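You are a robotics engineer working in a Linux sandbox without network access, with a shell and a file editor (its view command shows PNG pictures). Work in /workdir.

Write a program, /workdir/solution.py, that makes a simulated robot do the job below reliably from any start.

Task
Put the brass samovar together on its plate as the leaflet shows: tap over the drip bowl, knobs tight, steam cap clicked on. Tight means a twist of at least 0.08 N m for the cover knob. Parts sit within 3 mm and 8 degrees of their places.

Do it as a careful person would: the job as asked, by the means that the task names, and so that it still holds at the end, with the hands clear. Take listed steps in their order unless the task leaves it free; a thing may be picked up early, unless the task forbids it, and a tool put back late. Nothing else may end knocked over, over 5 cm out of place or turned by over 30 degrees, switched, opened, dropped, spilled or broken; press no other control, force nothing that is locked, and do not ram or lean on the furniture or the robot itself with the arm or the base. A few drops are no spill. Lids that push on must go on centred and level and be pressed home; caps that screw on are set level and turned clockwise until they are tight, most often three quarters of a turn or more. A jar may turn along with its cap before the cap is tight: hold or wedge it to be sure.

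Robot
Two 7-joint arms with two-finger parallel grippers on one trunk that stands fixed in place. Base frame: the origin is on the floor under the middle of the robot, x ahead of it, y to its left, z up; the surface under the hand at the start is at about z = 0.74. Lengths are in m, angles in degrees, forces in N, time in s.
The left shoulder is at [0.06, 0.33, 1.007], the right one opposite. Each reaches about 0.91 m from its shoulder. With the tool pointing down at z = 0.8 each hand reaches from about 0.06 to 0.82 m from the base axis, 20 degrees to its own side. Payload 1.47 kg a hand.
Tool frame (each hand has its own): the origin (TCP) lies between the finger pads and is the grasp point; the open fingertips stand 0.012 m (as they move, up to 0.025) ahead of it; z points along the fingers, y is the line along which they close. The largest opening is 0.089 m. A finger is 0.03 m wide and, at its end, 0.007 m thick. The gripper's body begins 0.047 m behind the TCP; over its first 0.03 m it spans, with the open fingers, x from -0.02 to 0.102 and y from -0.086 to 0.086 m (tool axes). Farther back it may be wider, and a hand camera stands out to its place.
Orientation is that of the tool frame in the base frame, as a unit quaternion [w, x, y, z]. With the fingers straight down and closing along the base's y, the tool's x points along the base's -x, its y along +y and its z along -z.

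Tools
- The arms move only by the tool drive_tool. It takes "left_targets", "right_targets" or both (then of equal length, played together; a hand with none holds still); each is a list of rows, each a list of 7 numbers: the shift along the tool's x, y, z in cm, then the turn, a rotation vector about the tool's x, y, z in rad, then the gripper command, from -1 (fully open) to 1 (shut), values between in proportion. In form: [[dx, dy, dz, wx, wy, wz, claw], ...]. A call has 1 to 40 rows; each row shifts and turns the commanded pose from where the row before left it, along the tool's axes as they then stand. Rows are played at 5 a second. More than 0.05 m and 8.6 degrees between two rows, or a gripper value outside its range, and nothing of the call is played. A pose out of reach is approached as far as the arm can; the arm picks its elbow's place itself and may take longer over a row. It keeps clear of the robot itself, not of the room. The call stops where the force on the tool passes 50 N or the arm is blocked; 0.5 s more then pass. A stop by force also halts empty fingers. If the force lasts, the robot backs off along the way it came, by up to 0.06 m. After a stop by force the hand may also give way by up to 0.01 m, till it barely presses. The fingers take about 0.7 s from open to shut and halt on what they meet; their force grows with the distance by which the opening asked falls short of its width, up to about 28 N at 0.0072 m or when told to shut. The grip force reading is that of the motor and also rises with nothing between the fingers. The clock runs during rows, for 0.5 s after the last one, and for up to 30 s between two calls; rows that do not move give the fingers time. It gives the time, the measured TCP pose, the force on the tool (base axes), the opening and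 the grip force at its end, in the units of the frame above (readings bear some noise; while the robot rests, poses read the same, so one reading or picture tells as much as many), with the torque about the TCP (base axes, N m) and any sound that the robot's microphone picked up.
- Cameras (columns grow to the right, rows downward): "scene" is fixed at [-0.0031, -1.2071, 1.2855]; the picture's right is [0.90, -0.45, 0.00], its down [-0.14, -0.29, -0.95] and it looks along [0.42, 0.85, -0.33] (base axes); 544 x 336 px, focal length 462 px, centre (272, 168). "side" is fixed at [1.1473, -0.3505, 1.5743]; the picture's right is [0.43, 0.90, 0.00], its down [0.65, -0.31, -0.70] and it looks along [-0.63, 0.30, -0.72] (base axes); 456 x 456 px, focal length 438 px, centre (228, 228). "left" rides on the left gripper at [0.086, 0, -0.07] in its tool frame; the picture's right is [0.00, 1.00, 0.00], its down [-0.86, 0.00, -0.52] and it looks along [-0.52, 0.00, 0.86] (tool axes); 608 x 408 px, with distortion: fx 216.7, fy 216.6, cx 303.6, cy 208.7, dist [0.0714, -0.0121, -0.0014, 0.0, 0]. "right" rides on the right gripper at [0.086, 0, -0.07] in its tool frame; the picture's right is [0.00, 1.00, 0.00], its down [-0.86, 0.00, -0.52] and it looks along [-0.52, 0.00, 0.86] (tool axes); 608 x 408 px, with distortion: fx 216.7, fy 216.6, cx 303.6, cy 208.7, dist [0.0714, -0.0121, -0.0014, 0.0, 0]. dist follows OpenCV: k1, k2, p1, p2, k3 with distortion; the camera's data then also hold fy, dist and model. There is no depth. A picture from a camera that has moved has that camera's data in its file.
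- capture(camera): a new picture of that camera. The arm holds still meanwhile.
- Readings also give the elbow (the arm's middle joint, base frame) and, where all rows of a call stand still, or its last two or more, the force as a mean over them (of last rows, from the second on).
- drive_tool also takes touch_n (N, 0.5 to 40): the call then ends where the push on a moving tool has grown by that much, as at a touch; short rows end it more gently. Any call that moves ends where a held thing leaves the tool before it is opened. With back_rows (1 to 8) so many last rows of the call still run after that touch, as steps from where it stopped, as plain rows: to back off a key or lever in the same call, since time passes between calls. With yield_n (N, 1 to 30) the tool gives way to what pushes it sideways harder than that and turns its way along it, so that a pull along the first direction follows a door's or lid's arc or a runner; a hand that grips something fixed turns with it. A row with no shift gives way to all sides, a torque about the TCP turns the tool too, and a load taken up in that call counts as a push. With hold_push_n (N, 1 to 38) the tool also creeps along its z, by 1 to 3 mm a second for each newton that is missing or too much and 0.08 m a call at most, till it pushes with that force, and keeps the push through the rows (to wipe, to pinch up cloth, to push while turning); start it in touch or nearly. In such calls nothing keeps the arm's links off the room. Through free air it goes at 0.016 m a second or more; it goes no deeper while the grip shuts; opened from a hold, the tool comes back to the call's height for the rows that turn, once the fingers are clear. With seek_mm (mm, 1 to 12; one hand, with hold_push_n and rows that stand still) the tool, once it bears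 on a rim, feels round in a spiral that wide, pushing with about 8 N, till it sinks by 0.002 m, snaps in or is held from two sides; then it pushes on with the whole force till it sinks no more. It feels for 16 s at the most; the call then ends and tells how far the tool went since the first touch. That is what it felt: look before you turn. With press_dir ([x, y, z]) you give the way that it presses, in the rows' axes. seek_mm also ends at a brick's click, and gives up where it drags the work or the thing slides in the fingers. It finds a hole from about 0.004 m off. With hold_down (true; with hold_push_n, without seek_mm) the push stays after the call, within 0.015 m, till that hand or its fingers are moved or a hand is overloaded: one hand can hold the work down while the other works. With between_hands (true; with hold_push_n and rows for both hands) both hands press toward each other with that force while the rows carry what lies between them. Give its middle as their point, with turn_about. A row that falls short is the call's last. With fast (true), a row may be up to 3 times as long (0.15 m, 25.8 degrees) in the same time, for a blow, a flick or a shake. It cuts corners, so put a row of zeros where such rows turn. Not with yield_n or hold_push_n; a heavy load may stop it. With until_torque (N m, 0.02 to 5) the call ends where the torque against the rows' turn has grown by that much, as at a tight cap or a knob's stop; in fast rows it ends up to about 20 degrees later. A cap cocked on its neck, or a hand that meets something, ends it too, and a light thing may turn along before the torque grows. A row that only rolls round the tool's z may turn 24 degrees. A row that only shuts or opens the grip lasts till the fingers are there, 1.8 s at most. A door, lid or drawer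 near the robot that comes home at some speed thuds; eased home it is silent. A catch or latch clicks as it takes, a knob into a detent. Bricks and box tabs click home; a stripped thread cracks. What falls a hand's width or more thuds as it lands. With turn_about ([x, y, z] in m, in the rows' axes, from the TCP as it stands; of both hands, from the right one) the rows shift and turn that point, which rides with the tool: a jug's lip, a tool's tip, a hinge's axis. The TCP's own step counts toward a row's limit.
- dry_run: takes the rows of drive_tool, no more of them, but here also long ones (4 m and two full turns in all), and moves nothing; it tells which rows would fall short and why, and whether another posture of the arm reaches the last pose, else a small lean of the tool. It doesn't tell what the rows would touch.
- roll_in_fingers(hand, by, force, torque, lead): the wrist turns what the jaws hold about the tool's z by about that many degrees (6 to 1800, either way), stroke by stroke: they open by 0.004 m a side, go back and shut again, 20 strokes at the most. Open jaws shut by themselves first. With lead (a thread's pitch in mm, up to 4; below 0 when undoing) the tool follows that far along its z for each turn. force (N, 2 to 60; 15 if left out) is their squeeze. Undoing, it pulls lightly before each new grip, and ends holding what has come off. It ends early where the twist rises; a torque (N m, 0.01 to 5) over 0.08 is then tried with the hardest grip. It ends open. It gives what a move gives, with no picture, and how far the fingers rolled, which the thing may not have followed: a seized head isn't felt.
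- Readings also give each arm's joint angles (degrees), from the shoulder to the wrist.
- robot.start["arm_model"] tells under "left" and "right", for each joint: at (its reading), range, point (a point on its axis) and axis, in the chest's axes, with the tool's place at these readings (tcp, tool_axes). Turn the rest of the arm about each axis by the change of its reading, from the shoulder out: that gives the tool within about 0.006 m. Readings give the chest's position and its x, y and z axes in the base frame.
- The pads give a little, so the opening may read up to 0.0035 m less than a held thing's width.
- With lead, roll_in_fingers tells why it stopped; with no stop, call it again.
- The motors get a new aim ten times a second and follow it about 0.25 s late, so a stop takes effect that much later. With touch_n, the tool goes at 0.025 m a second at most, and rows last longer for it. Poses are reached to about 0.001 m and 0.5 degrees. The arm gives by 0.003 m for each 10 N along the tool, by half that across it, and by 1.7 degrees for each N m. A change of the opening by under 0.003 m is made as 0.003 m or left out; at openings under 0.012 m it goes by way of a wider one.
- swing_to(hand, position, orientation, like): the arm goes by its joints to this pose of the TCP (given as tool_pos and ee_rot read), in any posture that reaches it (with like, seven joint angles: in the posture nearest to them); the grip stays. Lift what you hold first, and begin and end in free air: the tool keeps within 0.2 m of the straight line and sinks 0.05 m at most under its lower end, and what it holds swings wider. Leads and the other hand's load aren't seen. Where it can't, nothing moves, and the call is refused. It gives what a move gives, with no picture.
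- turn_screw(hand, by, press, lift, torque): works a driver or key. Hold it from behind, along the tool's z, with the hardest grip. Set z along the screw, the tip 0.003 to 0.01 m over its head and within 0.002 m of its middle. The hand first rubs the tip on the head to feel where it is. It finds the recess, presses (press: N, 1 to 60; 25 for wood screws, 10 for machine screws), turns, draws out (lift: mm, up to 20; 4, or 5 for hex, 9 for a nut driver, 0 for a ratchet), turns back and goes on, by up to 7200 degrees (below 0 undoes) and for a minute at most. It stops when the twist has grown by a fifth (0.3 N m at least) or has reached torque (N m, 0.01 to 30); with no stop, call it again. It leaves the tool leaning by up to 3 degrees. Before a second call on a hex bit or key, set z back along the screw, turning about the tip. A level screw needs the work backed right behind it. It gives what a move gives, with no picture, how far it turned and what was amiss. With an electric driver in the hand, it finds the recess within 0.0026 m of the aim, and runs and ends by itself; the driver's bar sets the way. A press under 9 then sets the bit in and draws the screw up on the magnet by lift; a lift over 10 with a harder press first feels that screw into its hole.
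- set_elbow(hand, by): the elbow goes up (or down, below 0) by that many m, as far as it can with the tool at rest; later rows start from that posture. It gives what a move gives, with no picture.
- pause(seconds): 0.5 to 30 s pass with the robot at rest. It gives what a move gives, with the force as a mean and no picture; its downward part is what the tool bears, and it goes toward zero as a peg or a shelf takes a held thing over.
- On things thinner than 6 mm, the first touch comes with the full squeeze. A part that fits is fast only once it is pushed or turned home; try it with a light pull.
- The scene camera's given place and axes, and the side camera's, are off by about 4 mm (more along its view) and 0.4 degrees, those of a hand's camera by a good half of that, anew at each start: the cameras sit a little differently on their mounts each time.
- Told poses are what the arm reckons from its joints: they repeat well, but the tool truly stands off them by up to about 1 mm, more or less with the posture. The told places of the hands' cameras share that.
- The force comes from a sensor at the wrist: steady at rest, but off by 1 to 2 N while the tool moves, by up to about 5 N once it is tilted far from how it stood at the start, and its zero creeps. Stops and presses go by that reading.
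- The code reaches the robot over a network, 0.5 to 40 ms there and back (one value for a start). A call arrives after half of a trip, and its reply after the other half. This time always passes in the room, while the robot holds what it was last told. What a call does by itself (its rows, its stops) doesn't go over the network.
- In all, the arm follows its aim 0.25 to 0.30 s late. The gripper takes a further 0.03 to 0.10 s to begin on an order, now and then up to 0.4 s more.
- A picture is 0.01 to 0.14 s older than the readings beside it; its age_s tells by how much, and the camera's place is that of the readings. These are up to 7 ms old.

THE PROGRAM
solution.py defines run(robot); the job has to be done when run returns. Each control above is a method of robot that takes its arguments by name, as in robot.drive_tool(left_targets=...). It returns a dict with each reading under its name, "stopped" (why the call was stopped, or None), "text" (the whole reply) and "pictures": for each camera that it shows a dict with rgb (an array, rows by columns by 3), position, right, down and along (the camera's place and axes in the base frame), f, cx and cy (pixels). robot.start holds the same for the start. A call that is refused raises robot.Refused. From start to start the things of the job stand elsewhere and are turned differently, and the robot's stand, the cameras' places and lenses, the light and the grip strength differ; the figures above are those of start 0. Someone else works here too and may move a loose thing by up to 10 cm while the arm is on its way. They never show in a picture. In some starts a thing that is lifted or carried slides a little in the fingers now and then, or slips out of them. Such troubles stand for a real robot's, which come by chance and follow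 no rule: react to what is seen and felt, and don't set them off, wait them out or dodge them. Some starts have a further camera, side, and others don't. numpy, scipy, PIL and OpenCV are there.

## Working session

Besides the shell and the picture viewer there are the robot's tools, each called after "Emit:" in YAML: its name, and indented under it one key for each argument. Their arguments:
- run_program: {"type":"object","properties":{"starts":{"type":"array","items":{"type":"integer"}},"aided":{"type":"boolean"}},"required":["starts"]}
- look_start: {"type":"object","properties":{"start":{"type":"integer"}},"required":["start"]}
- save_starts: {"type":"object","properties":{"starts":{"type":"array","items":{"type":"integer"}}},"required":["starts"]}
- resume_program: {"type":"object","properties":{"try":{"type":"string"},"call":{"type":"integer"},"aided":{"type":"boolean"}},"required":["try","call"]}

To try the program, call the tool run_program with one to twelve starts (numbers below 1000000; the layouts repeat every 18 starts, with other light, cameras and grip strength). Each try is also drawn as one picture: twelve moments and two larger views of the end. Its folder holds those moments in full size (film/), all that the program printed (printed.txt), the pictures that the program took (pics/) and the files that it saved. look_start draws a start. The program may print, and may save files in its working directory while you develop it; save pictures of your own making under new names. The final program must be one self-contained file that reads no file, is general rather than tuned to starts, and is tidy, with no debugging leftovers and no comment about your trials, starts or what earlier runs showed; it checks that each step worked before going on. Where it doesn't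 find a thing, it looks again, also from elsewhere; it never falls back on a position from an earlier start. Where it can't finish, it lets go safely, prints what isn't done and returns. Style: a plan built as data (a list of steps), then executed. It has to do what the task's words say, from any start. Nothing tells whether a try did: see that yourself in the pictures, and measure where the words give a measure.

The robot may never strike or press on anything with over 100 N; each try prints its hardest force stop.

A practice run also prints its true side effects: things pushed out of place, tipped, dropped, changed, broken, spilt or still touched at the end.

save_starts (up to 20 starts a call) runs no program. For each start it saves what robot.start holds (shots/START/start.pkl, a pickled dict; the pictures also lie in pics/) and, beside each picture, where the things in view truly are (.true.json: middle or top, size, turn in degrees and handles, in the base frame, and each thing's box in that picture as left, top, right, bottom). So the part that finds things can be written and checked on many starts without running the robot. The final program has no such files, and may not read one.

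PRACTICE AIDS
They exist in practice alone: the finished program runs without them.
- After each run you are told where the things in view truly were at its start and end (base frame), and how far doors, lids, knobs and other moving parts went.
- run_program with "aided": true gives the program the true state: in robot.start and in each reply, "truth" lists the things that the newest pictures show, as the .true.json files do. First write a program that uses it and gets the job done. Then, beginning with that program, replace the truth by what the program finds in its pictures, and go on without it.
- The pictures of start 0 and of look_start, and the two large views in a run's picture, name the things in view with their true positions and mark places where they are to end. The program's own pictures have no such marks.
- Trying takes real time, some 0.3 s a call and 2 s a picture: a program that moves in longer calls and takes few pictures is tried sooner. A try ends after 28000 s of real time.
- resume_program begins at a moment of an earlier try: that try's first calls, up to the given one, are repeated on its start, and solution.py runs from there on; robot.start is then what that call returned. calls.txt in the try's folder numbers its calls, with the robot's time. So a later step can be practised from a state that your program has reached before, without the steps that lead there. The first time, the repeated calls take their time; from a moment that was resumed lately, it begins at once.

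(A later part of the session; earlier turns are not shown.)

View /workdir/v/o1.png

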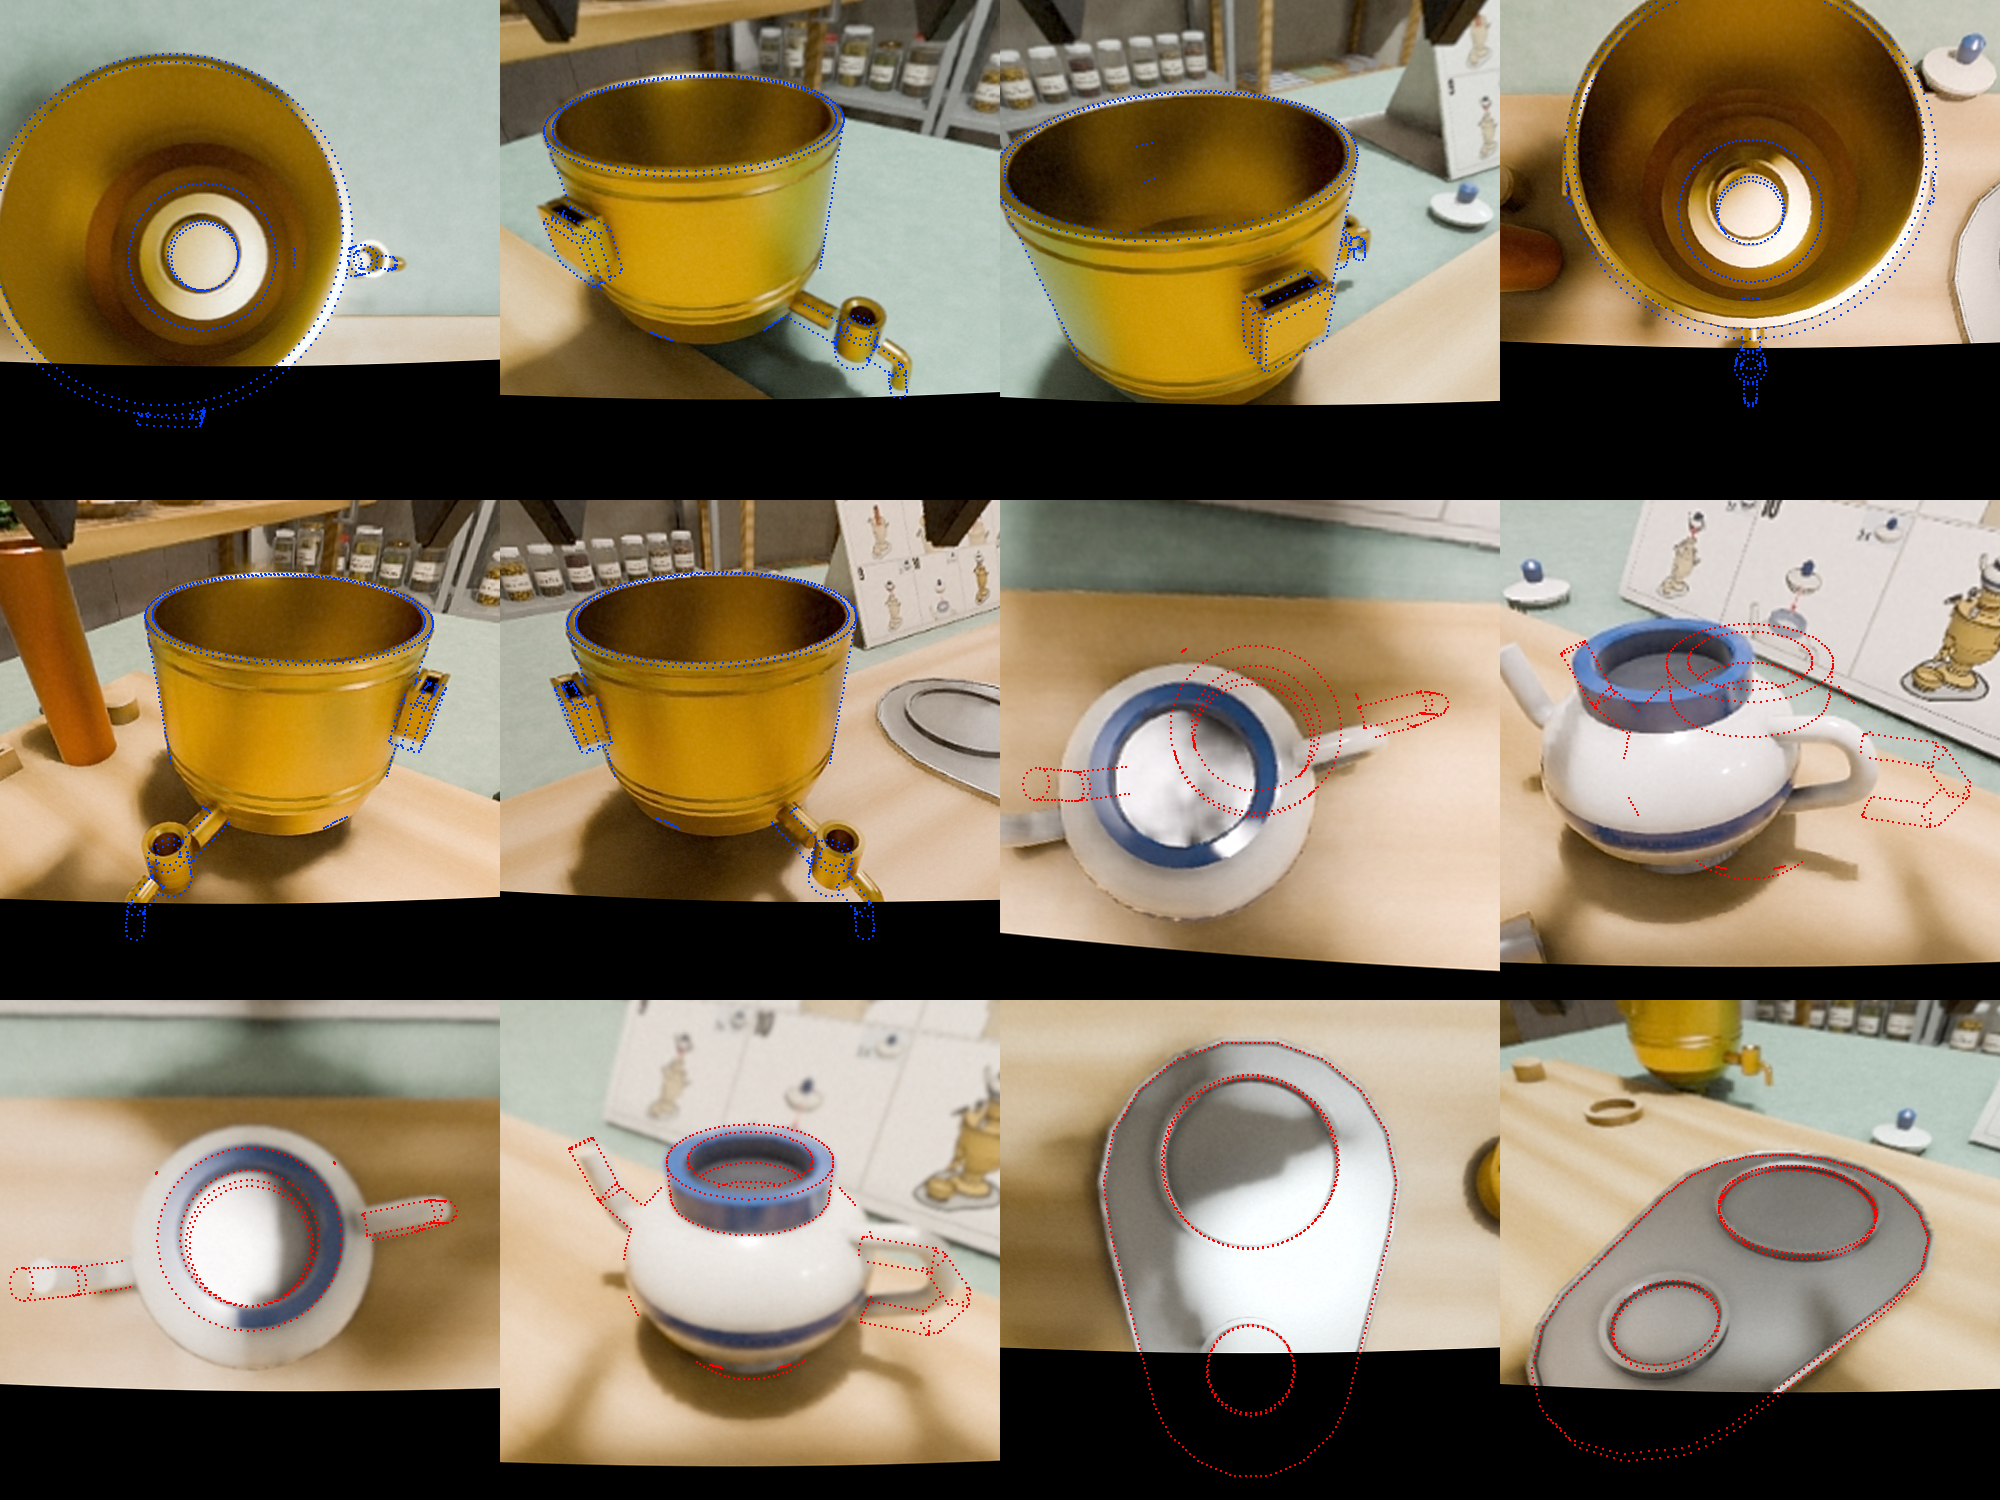

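```bash
cd /workdir && ls -la . src dev v | head -120 && cat src/a_geometry.py
```

```text
.:
total 48
drwxr-xr-x  9 agent agent 4096 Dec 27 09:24 .
drwxr-xr-x 22 root  root  4096 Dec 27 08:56 ..
drwxr-xr-x  2 agent agent 4096 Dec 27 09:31 dev
drwxr-xr-x  2 agent agent 4096 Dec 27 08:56 pics
drwxr-xr-x  7 agent agent 4096 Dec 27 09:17 runs
drwxr-xr-x 20 agent agent 4096 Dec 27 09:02 shots
-rw-r--r--  1 agent agent  459 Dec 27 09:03 show_true.py
-rw-r--r--  1 agent agent 5637 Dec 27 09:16 solution.py
drwxr-xr-x  2 agent agent 4096 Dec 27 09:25 src
drwxr-xr-x  3 agent agent 4096 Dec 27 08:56 start0
drwxr-xr-x  2 agent agent 4096 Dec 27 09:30 v

dev:
total 100032
drwxr-xr-x 2 agent agent     4096 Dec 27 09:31 .
drwxr-xr-x 9 agent agent     4096 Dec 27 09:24 ..
-rw-r--r-- 1 agent agent     2331 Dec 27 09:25 ba.py
-rw-r--r-- 1 agent agent     1966 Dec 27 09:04 base0.py
-rw-r--r-- 1 agent agent 44703755 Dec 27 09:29 cache_004_start0.pkl
-rw-r--r-- 1 agent agent 44703719 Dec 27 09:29 cache_004_start14.pkl
-rw-r--r-- 1 agent agent 12924190 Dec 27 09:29 cache_005_start0.pkl
-rw-r--r-- 1 agent agent     1573 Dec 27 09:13 crops.py
-rw-r--r-- 1 agent agent     2002 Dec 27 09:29 data.py
-rw-r--r-- 1 agent agent     1173 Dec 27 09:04 e1.py
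-rw-r--r-- 1 agent agent     1606 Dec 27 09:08 e2.py
-rw-r--r-- 1 agent agent     3671 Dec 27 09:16 e3.py
-rw-r--r-- 1 agent agent     1104 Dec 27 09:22 fing0.py
-rw-r--r-- 1 agent agent     2649 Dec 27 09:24 fing1.py
-rw-r--r-- 1 agent agent     2688 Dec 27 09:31 inst.pkl
-rw-r--r-- 1 agent agent     1181 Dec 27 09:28 kin1.py
-rw-r--r-- 1 agent agent      301 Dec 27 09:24 lib.py
-rw-r--r-- 1 agent agent     1113 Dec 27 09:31 params.json
-rw-r--r-- 1 agent agent    10117 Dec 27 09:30 pm.py
-rw-r--r-- 1 agent agent      220 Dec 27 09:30 t1.py
-rw-r--r-- 1 agent agent      662 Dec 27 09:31 t2.py
-rw-r--r-- 1 agent agent     1438 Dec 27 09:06 vis.py

src:
total 32
drwxr-xr-x 2 agent agent  4096 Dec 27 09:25 .
drwxr-xr-x 9 agent agent  4096 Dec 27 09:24 ..
-rw-r--r-- 1 agent agent 11439 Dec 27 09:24 a_geometry.py
-rw-r--r-- 1 agent agent  2096 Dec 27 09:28 b_hand.py
-rw-r--r-- 1 agent agent  6435 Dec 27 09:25 c_views.py

v:
total 32352
drwxr-xr-x 2 agent agent    4096 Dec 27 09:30 .
drwxr-xr-x 9 agent agent    4096 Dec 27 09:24 ..
-rw-r--r-- 1 agent agent 2285412 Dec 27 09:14 a1.png
-rw-r--r-- 1 agent agent 2310179 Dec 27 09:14 a2.png
-rw-r--r-- 1 agent agent 1733697 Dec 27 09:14 c1.png
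-rw-r--r-- 1 agent agent 2171895 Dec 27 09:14 c2.png
-rw-r--r-- 1 agent agent 2089049 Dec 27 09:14 c3.png
-rw-r--r-- 1 agent agent 1506345 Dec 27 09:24 f1.png
-rw-r--r-- 1 agent agent 1821414 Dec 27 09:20 h1.png
-rw-r--r-- 1 agent agent 2413761 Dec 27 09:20 h2.png
-rw-r--r-- 1 agent agent 1446184 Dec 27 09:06 leafA.png
-rw-r--r-- 1 agent agent 1767376 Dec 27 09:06 leafB.png
-rw-r--r-- 1 agent agent  647552 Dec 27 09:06 leafC.png
-rw-r--r-- 1 agent agent 1261010 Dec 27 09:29 m1.png
-rw-r--r-- 1 agent agent 1948500 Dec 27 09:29 m2.png
-rw-r--r-- 1 agent agent 2754204 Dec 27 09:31 o1.png
-rw-r--r-- 1 agent agent 1743790 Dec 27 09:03 s0_left.png
-rw-r--r-- 1 agent agent 1778171 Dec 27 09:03 s0_right.png
-rw-r--r-- 1 agent agent 1683090 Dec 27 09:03 s0_scene.png
-rw-r--r-- 1 agent agent 1717120 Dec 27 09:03 s0_side.png
from dataclasses import dataclass, field
from functools import cached_property

import cv2
import numpy as np
from scipy import ndimage
from scipy.spatial.transform import Rotation

# ---------------------------------------------------------------- poses (4 x 4, metres)

MM = 0.001
X, Y, Z = np.eye(3)


def unit(v):
    v = np.asarray(v, float)
    return v / np.maximum(np.linalg.norm(v, axis=-1, keepdims=True), 1e-12)


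def pose(rotation=None, place=(0, 0, 0)):
    T = np.eye(4)
    if rotation is not None:
        T[:3, :3] = rotation
    T[:3, 3] = place
    return T


def shift(*v):
    return pose(None, v if len(v) == 3 else v[0])


def spin(vector, about=(0, 0, 0)):
    R = cv2.Rodrigues(np.asarray(vector, float))[0]
    return pose(R, np.asarray(about) - R @ about)


def turn(axis, degrees, about=(0, 0, 0)):
    return spin(unit(axis) * np.radians(degrees), about)


def inverse(T):
    return np.linalg.inv(T)


def apply(T, points):
    return np.asarray(points) @ T[:3, :3].T + T[:3, 3]


def rotation_vector(T):
    return Rotation.from_matrix(T[..., :3, :3]).as_rotvec()


def angle_between(A, B):
    cosine = (np.sum(A[..., :3, :3] * B[..., :3, :3], axis=(-1, -2)) - 1) / 2
    return np.degrees(np.arccos(np.clip(cosine, -1, 1)))


def distance(A, B):
    return np.linalg.norm(A[..., :3, 3] - B[..., :3, 3], axis=-1)


def tilt_of(T):
    return np.degrees(np.arccos(np.clip(T[2, 2], -1, 1)))


def heading(v):
    return np.degrees(np.arctan2(v[1], v[0]))


def wrap(degrees, period=360):
    return (degrees + period / 2) % period - period / 2


def align(a, b, about=(0, 0, 0)):
    """The shortest turn that takes direction a to direction b."""
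    a, b = unit(a), unit(b)
    axis = np.cross(a, b)
    if np.linalg.norm(axis) < 1e-9:
        axis = np.cross(a, X if abs(a[0]) < 0.9 else Y)
    return spin(unit(axis) * np.arccos(np.clip(a @ b, -1, 1)), about)


def between(A, B, count):
    """count poses on the straight way from A to B, B included."""
    part = np.arange(1, count + 1)[:, None] / count
    out = np.tile(np.eye(4), (count, 1, 1))
    out[:, :3, :3] = A[:3, :3] @ Rotation.from_rotvec(part * rotation_vector(inverse(A) @ B)).as_matrix()
    out[:, :3, 3] = A[:3, 3] + part * (B[:3, 3] - A[:3, 3])
    return out


# ---------------------------------------------------------------- solids (given in millimetres)

class Solid:
    """An outline that is turned about z (no span) or drawn out along z (span), placed in a part."""

    def __init__(self, colour, outline, span=None, frame=None):
        self.colour = colour
        self.outline = np.array(outline, float) * MM
        self.span = None if span is None else np.array(span, float) * MM
        self.frame = np.eye(4) if frame is None else frame
        self.sides = np.roll(self.outline, -1, 0) - self.outline
        self.lengths = np.linalg.norm(self.sides, axis=1)
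        area = np.sum(self.outline[:, 0] * self.sides[:, 1] - self.outline[:, 1] * self.sides[:, 0])
        self.normals = np.sign(area) * unit(self.sides[:, ::-1] * [1, -1])
        self.sharp = np.sum(self.normals * np.roll(self.normals, 1, 0), 1) < np.cos(np.radians(33))

    def points(self, side, along, third):
        """Points at a share along a side; third is the angle round z or the share of the span."""
        a, b = (self.outline[side] + self.sides[side] * along[:, None]).T
        if self.span is None:
            return apply(self.frame, np.stack([a * np.cos(third), a * np.sin(third), b], 1))
        return apply(self.frame, np.stack([a, b, self.span[0] + third * np.diff(self.span)], 1))

    @staticmethod
    def divide(lengths, spacing):
        """For stretches of these lengths: which stretch each sample lies on, and where on it."""
        counts = np.floor(lengths / spacing + 0.6).astype(int)
        which = np.repeat(np.arange(len(counts)), counts)
        return which, (np.arange(len(which)) - (np.cumsum(counts) - counts)[which] + 0.5) / counts[which]

    def edge_samples(self, eye, spacing):
        """Creases and outlines as seen from eye: rows of side, along, third and the way they run."""
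        eye = apply(inverse(self.frame), eye)
        a, b = self.outline.T
        found = []
        if self.span is None:
            side, share = self.divide(2 * np.pi * a * self.sharp, spacing)
            found.append((side, 0 * share, share * 2 * np.pi, 1))
            radial, axial = self.normals.T
            with np.errstate(all='ignore'):
                cosine = (radial * a + axial * (b - eye[2])) / (radial * np.hypot(eye[0], eye[1]))
            side, share = self.divide(self.lengths * (abs(cosine) < 1) * (a + np.roll(a, -1) > 0), spacing)
            for sign in (-1, 1):
                found.append((side, share, np.arctan2(eye[1], eye[0]) + sign * np.arccos(cosine[side]), 0))
        else:
            side, share = self.divide(self.lengths, spacing)
            found += [(side, share, 0 * share + end, 0) for end in (0, 1)]
            side, share = self.divide(abs(np.diff(self.span)) * self.sharp, spacing)
            found.append((side, 0 * share, share, 1))
        return [np.concatenate([np.broadcast_to(f[k], f[0].shape) for f in found]) for k in range(4)]

    def edges(self, eye, spacing):
        side, along, third, way = self.edge_samples(eye, spacing)
        points = self.points(side, along, third)
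        return points, unit(self.points(side, along + 1e-3 * (1 - way), third + 1e-3 * way) - points)

    def surface(self, spacing):
        side, along = self.divide(np.maximum(self.lengths, spacing), spacing)
        side, along = np.r_[side, np.arange(len(self.sides))], np.r_[along, 0 * self.lengths]
        if self.span is None:
            radius = self.outline[side, 0] + self.sides[side, 0] * along
            which, share = self.divide(np.maximum(2 * np.pi * radius, spacing * (radius > 0)), spacing)
            return self.points(side[which], along[which], share * 2 * np.pi)
        shares = np.linspace(0, 1, int(abs(np.diff(self.span)[0]) / spacing) + 2)
        return np.concatenate([self.points(side, along, 0 * along + share) for share in shares])

    def outline_distance(self, a, b):
        nearest, inside = np.full(a.shape, np.inf), np.zeros(a.shape, bool)
        for (a0, b0), (da, db) in zip(self.outline, self.sides):
            if db:
                inside ^= ((b0 > b) != (b0 + db > b)) & (a < a0 + (b - b0) * da / db)
            if self.span is not None or a0 or da:
                t = np.clip(((a - a0) * da + (b - b0) * db) / (da * da + db * db + 1e-18), 0, 1)
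                nearest = np.minimum(nearest, np.hypot(a - a0 - t * da, b - b0 - t * db))
        return np.where(inside, -nearest, nearest)

    def distance(self, points):
        p = apply(inverse(self.frame), points)
        if self.span is None:
            return self.outline_distance(np.hypot(p[..., 0], p[..., 1]), p[..., 2])
        flat = self.outline_distance(p[..., 0], p[..., 1])
        ends = abs(p[..., 2] - self.span.mean()) - abs(np.diff(self.span)[0]) / 2
        return np.minimum(np.maximum(flat, ends), 0) + np.hypot(np.maximum(flat, 0), np.maximum(ends, 0))


def placed(x=0, y=0, z=0, axis=Z):
    return shift(x * MM, y * MM, z * MM) @ align(Z, axis)


def box(colour, xs, ys, zs, frame=None):
    return Solid(colour, [(xs[0], ys[0]), (xs[1], ys[0]), (xs[1], ys[1]), (xs[0], ys[1])], zs, frame)


def rod(colour, radius, start, end, bore=0):
    way = np.subtract(end, start)
    length = np.linalg.norm(way)
    return Solid(colour, [(bore, 0), (radius, 0), (radius, length), (bore, length)], None, placed(*start, way))


class Shape:
    """A union of solids with a tabulated signed distance."""

    MARGIN = 0.008

    def __init__(self, *solids):
        self.solids = solids
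        corners = np.concatenate([s.surface(0.004) for s in solids])
        self.low, self.high = corners.min(0), corners.max(0)
        self.middle = (self.low + self.high) / 2
        self.radius = np.linalg.norm(corners - self.middle, axis=1).max()
        self.cell = max(0.0005, np.prod(self.high - self.low + 2 * self.MARGIN) ** (1 / 3) / 115)
        self.origin = self.low - self.MARGIN

    @cached_property
    def table(self):
        axes = [np.arange(a, b + self.MARGIN + self.cell, self.cell) for a, b in zip(self.origin, self.high)]
        table = np.full([len(a) for a in axes], np.inf, np.float32)
        for solid in self.solids:
            corners = solid.surface(0.004)
            reach = 3 * self.MARGIN
            first = np.maximum((corners.min(0) - reach - self.origin) // self.cell, 0).astype(int)
            last = ((corners.max(0) + reach - self.origin) // self.cell + 2).astype(int)
            for i in range(first[0], min(last[0], len(table)), 16):
                cut = (slice(i, min(i + 16, last[0])), slice(first[1], last[1]), slice(first[2], last[2]))
                grid = np.stack(np.meshgrid(*[a[c] for a, c in zip(axes, cut)], indexing='ij'), -1)
                table[cut] = np.minimum(table[cut], solid.distance(grid))
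        far = (ndimage.distance_transform_edt(table > self.cell) * self.cell).astype(np.float32)
        return np.where(table < 3 * self.MARGIN, table, far)

    def distance(self, points, smooth=True):
        """Signed distance of points (part frame) from the surface."""
        index = (np.asarray(points) - self.origin) / self.cell
        inside = np.clip(index, 0, np.array(self.table.shape) - 1)
        outside = np.sqrt(np.sum((index - inside) ** 2, -1)) * self.cell
        if smooth:
            value = ndimage.map_coordinates(self.table, np.moveaxis(inside, -1, 0), order=1)
        else:
            value = self.table[tuple(np.moveaxis((inside + 0.5).astype(int), -1, 0))]
        return np.where(outside > 0, np.hypot(value, outside), value)

    def skin(self, spacing):
        """Points spread over the surface, and the solid that each belongs to."""
        sets = [s.surface(spacing) for s in self.solids]
        points = np.concatenate(sets)
        owner = np.repeat(np.arange(len(sets)), [len(s) for s in sets])
        keep = self.distance(points) > -0.0006
        return points[keep], owner[keep]

    def hides(self, points, eye):
        """Which of the points (part frame) the shape hides from eye."""
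        rays = unit(eye - points)
        offset = points - self.middle
        along = -np.sum(offset * rays, 1)
        half = np.sqrt(np.maximum(along ** 2 - np.sum(offset ** 2, 1) + self.radius ** 2, 0))
        run = np.maximum(along - half, 1.5 * self.cell)
        end = np.minimum(along + half, np.linalg.norm(eye - points, axis=1))
        hidden = np.zeros(len(points), bool)
        live = np.flatnonzero(run < end)
        stride = np.arange(6) * 1.5 * self.cell
        while len(live):
            ahead = self.distance(points[live, None] + rays[live, None] * (run[live, None] + stride)[..., None])
            hidden[live] = ahead.min(1) < -0.25 * self.cell
            run[live] += stride[-1] + np.maximum(ahead[:, -1], stride[1])
            live = live[~hidden[live] & (run[live] < end[live])]
        return hidden

    def edges(self, eye, spacing):
        """The visible edges from eye (part frame): points and directions."""
        found = [s.edges(eye, spacing) for s in self.solids]
        points, ways = (np.concatenate([f[k] for f in found]) for k in (0, 1))
        keep = ~self.hides(points, eye)
        return points[keep], ways[keep]
```

```bash
cd /workdir && cat src/b_hand.py src/c_views.py
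```

```text
# ---------------------------------------------------------------- the arm and its hand

OPEN = 0.0889
DOWN = pose(np.diag([-1.0, 1.0, -1.0]))


class Chain:
    """The kinematics of one arm in the base frame; joint angles in degrees, in batches."""

    def __init__(self, model, chest):
        self.zero = np.array(model['at'])
        self.low, self.high = np.array(model['range']).T
        self.points = apply(chest, model['point'])
        self.axes = unit(np.array(model['axis']) @ chest[:3, :3].T)
        self.tool = chest @ pose(Rotation.from_matrix(np.transpose(model['tool_axes'])).as_matrix(), model['tcp'])
        self.skew = np.cross(np.eye(3), self.axes[:, None])

    def forward(self, joints):
        """Tool poses, and the points and axes of all joints."""
        angles = np.radians(joints - self.zero)[..., None, None]
        links = np.zeros((len(joints), 7, 4, 4))
        links[..., :3, :3] = np.eye(3) + np.sin(angles) * self.skew + (1 - np.cos(angles)) * (self.skew @ self.skew)
        links[..., :3, 3] = self.points - np.einsum('njab,jb->nja', links[..., :3, :3], self.points)
        links[..., 3, 3] = 1
        for j in range(1, 7):
            links[:, j] = links[:, j - 1] @ links[:, j]
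        points = np.einsum('njab,jb->nja', links[..., :3, :3], self.points) + links[..., :3, 3]
        return links[:, 6] @ self.tool, points, np.einsum('njab,jb->nja', links[..., :3, :3], self.axes)

    def step(self, joints, targets, damping=1e-4):
        """The least joint motion toward the targets, and how far off they still are (m)."""
        tools, points, axes = self.forward(joints)
        relative = targets[:, :3, :3] @ tools[:, :3, :3].transpose(0, 2, 1)
        error = np.c_[targets[:, :3, 3] - tools[:, :3, 3], 0.2 * Rotation.from_matrix(relative).as_rotvec()]
        slopes = np.concatenate([np.cross(axes, tools[:, None, :3, 3] - points), 0.2 * axes], 2)
        normal = slopes.transpose(0, 2, 1) @ slopes + damping * np.eye(6)
        return np.degrees(slopes @ np.linalg.solve(normal, error[..., None]))[..., 0], np.linalg.norm(error, axis=1)
# ---------------------------------------------------------------- pictures

def sample(image, pixels):
    """Bilinear values of an image at pixel positions (..., 2)."""
    flat = (pixels.reshape(-1, 2) - 0.5).astype(np.float32)
    flat = np.concatenate([flat, np.zeros((1024 - len(flat) % 1024, 2), np.float32)]).reshape(-1, 1024, 2)
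    values = cv2.remap(image, flat, None, cv2.INTER_LINEAR, borderMode=cv2.BORDER_REPLICATE)
    return values.reshape(-1, *image.shape[2:])[:pixels.size // 2].reshape(*pixels.shape[:-1], *image.shape[2:])


def camera_pose(picture):
    axes = np.array([picture['right'], picture['down'], picture['along']]).T
    return pose(Rotation.from_matrix(axes).as_matrix(), picture['position'])


class View:
    """A picture with its camera's pose and lens, and a mask of what the hand leaves free."""

    def __init__(self, picture, eye):
        self.rgb = np.ascontiguousarray(picture['rgb'][..., :3])
        self.focal = np.array([picture['f'], picture.get('fy', picture['f'])])
        self.centre = np.array([picture['cx'], picture['cy']])
        self.lens = picture.get('dist', np.zeros(5))
        self.eye = eye
        self.free = np.zeros(self.rgb.shape[:2], np.uint8)
        self.free[3:-3, 3:-3] = 1

    def project(self, points):
        p = (points - self.eye[:3, 3]) @ self.eye[:3, :3]
        depth = np.maximum(p[..., 2], 1e-4)
        x, y = p[..., 0] / depth, p[..., 1] / depth
        k1, k2, p1, p2, k3 = self.lens
        r2 = np.minimum(x * x + y * y, 3.5)
        gain = 1 + r2 * (k1 + r2 * (k2 + r2 * k3))
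        u = x * gain + 2 * p1 * x * y + p2 * (r2 + 2 * x * x)
        v = y * gain + 2 * p2 * x * y + p1 * (r2 + 2 * y * y)
        return np.clip(np.stack([u, v], -1) * self.focal + self.centre, -3000, 3000)

    def shows(self, pixels):
        rows, columns = self.free.shape
        return self.free[np.clip(pixels[..., 1], 0, rows - 1).astype(int),
                         np.clip(pixels[..., 0], 0, columns - 1).astype(int)] > 0

    def cover(self, corners, margin=3):
        """Mask out the convex hull of these points."""
        hull = cv2.convexHull(self.project(corners).astype(np.int32))
        cv2.fillConvexPoly(self.free, hull, 0)
        cv2.polylines(self.free, [hull], True, 0, 2 * margin)

    def pixel_size(self, point):
        return np.linalg.norm(point - self.eye[:3, 3]) / self.focal[0]

    def edge_frames(self, points, ways):
        """Pixels, normals in the picture, and how far each edge moves along its normal per metre."""
        pixels = self.project(points)
        slopes = (self.project(points[:, None] + np.eye(3) * 1e-4) - pixels[:, None]) / 1e-4
        normals = unit(np.einsum('nk,nkj->nj', ways, slopes))[:, ::-1] * [1, -1]
        return pixels, normals, np.einsum('nkj,nj->nk', slopes, normals)

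    def edge_peaks(self, pixels, normals, reach):
        """Along each normal, the four strongest steps in colour: their offsets and strengths (0 to 1)."""
        offsets = np.arange(-reach - 1.5, reach + 1.6, 0.5)
        across = normals[:, ::-1] * [1, -1]
        grid = pixels[:, None] + normals[:, None] * offsets[:, None]
        profile = sum(sample(self.rgb, grid + across[:, None] * k).astype(np.float32) for k in (-1, 0, 1)) / 3
        step = np.linalg.norm(profile[:, 3:] - profile[:, :-3], axis=2)
        level = (profile[:, 3:] + profile[:, :-3]).mean(2) / 2 + 40
        left, mid, right = step[:, :-2], step[:, 1:-1], step[:, 2:]
        contrast = np.where((mid > left) & (mid >= right), mid / level[:, 1:-1], 0)
        place = offsets[1:-4] + 0.75 + 0.25 * (left - right) / np.minimum(left - 2 * mid + right, -1e-3)
        best = np.argsort(-contrast, 1)[:, :4]
        contrast = np.take_along_axis(contrast, best, 1) ** 2
        return np.where(contrast > 0, np.take_along_axis(place, best, 1), 0), contrast / (contrast + 0.15 ** 2)


def solve_edges(slopes, offsets, strengths, prior, drift, blur):
    """Robust least squares: the change that moves model edges onto the steps found near them."""
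    change = np.zeros(slopes.shape[1])
    for width in (blur, blur, blur * 0.7, blur * 0.5, blur * 0.5):
        miss = offsets - (slopes @ change)[:, None]
        weights = strengths * np.exp(-0.5 * (miss / width) ** 2)
        weights /= np.maximum(weights.sum(1, keepdims=True), 1)
        normal = (slopes.T * weights.sum(1)) @ slopes
        change += np.linalg.solve(normal + prior, slopes.T @ (weights * miss).sum(1) - prior @ (drift + change))
    miss = offsets - (slopes @ change)[:, None]
    return change, (strengths * np.exp(-0.5 * (miss / 0.8) ** 2)).max(1), normal


MOUNT = pose(np.array([[0, -0.85595, -0.51706], [1, 0, 0], [0, -0.51706, 0.85595]]), (0.0855, 0, -0.07))

# The outline of an open finger as its hand's camera sees it: from, to (mm; y counts from the pad), samples.
FINGER_OUTLINE = [((12, 0, 11.56), (-11, 0, 11.56), 12), ((-14.54, 0, 7), (-14.54, 0, -25), 24),
                  ((15, 2, 11.2), (15, 5, 11.2), 6), ((15, 7.31, 9), (15, 7.31, -3), 12),
                  ((15, 8.3, -8), (15, 8.3, -24), 16)]


def calibrate_mount(pictures):
    """Where a hand's camera truly sits in the tool frame, from the open fingers in its pictures."""
    lines = [(np.linspace(a, b, n) * MM + Y * OPEN / 2) * [1, side, 1] for a, b, n in FINGER_OUTLINE for side in (-1, 1)]
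    points = np.concatenate(lines)
    ways = np.concatenate([np.tile(unit(line[-1] - line[0]), (len(line), 1)) for line in lines])
    views = [View(picture, MOUNT) for picture in pictures]
    spread = np.zeros((6, 6))
    spread[:3, :3] = np.eye(3) * 0.0012 ** 2 + np.outer(MOUNT[:3, 2], MOUNT[:3, 2]) * 0.003 ** 2
    spread[3:, 3:] = np.eye(3) * np.radians(0.15) ** 2
    prior = np.linalg.inv(spread) * 0.3 * len(views)
    drift, mount = np.zeros(6), MOUNT
    for reach, blur in ((10, 6), (8, 4), (6, 3), (4, 2), (3, 1.5), (3, 1), (3, 1)):
        rows = []
        for view in views:
            view.eye = mount
            pixels, normals, slopes = view.edge_frames(points, ways)
            offsets, strengths = view.edge_peaks(pixels, normals, reach)
            rows.append((-np.c_[slopes, np.cross(points - mount[:3, 3], slopes)], offsets, strengths ** 3))
        change, support, _ = solve_edges(*map(np.concatenate, zip(*rows)), prior, drift, blur)
        drift += change
        mount = shift(drift[:3]) @ spin(drift[3:], MOUNT[:3, 3]) @ MOUNT
    return mount, support.mean()
```

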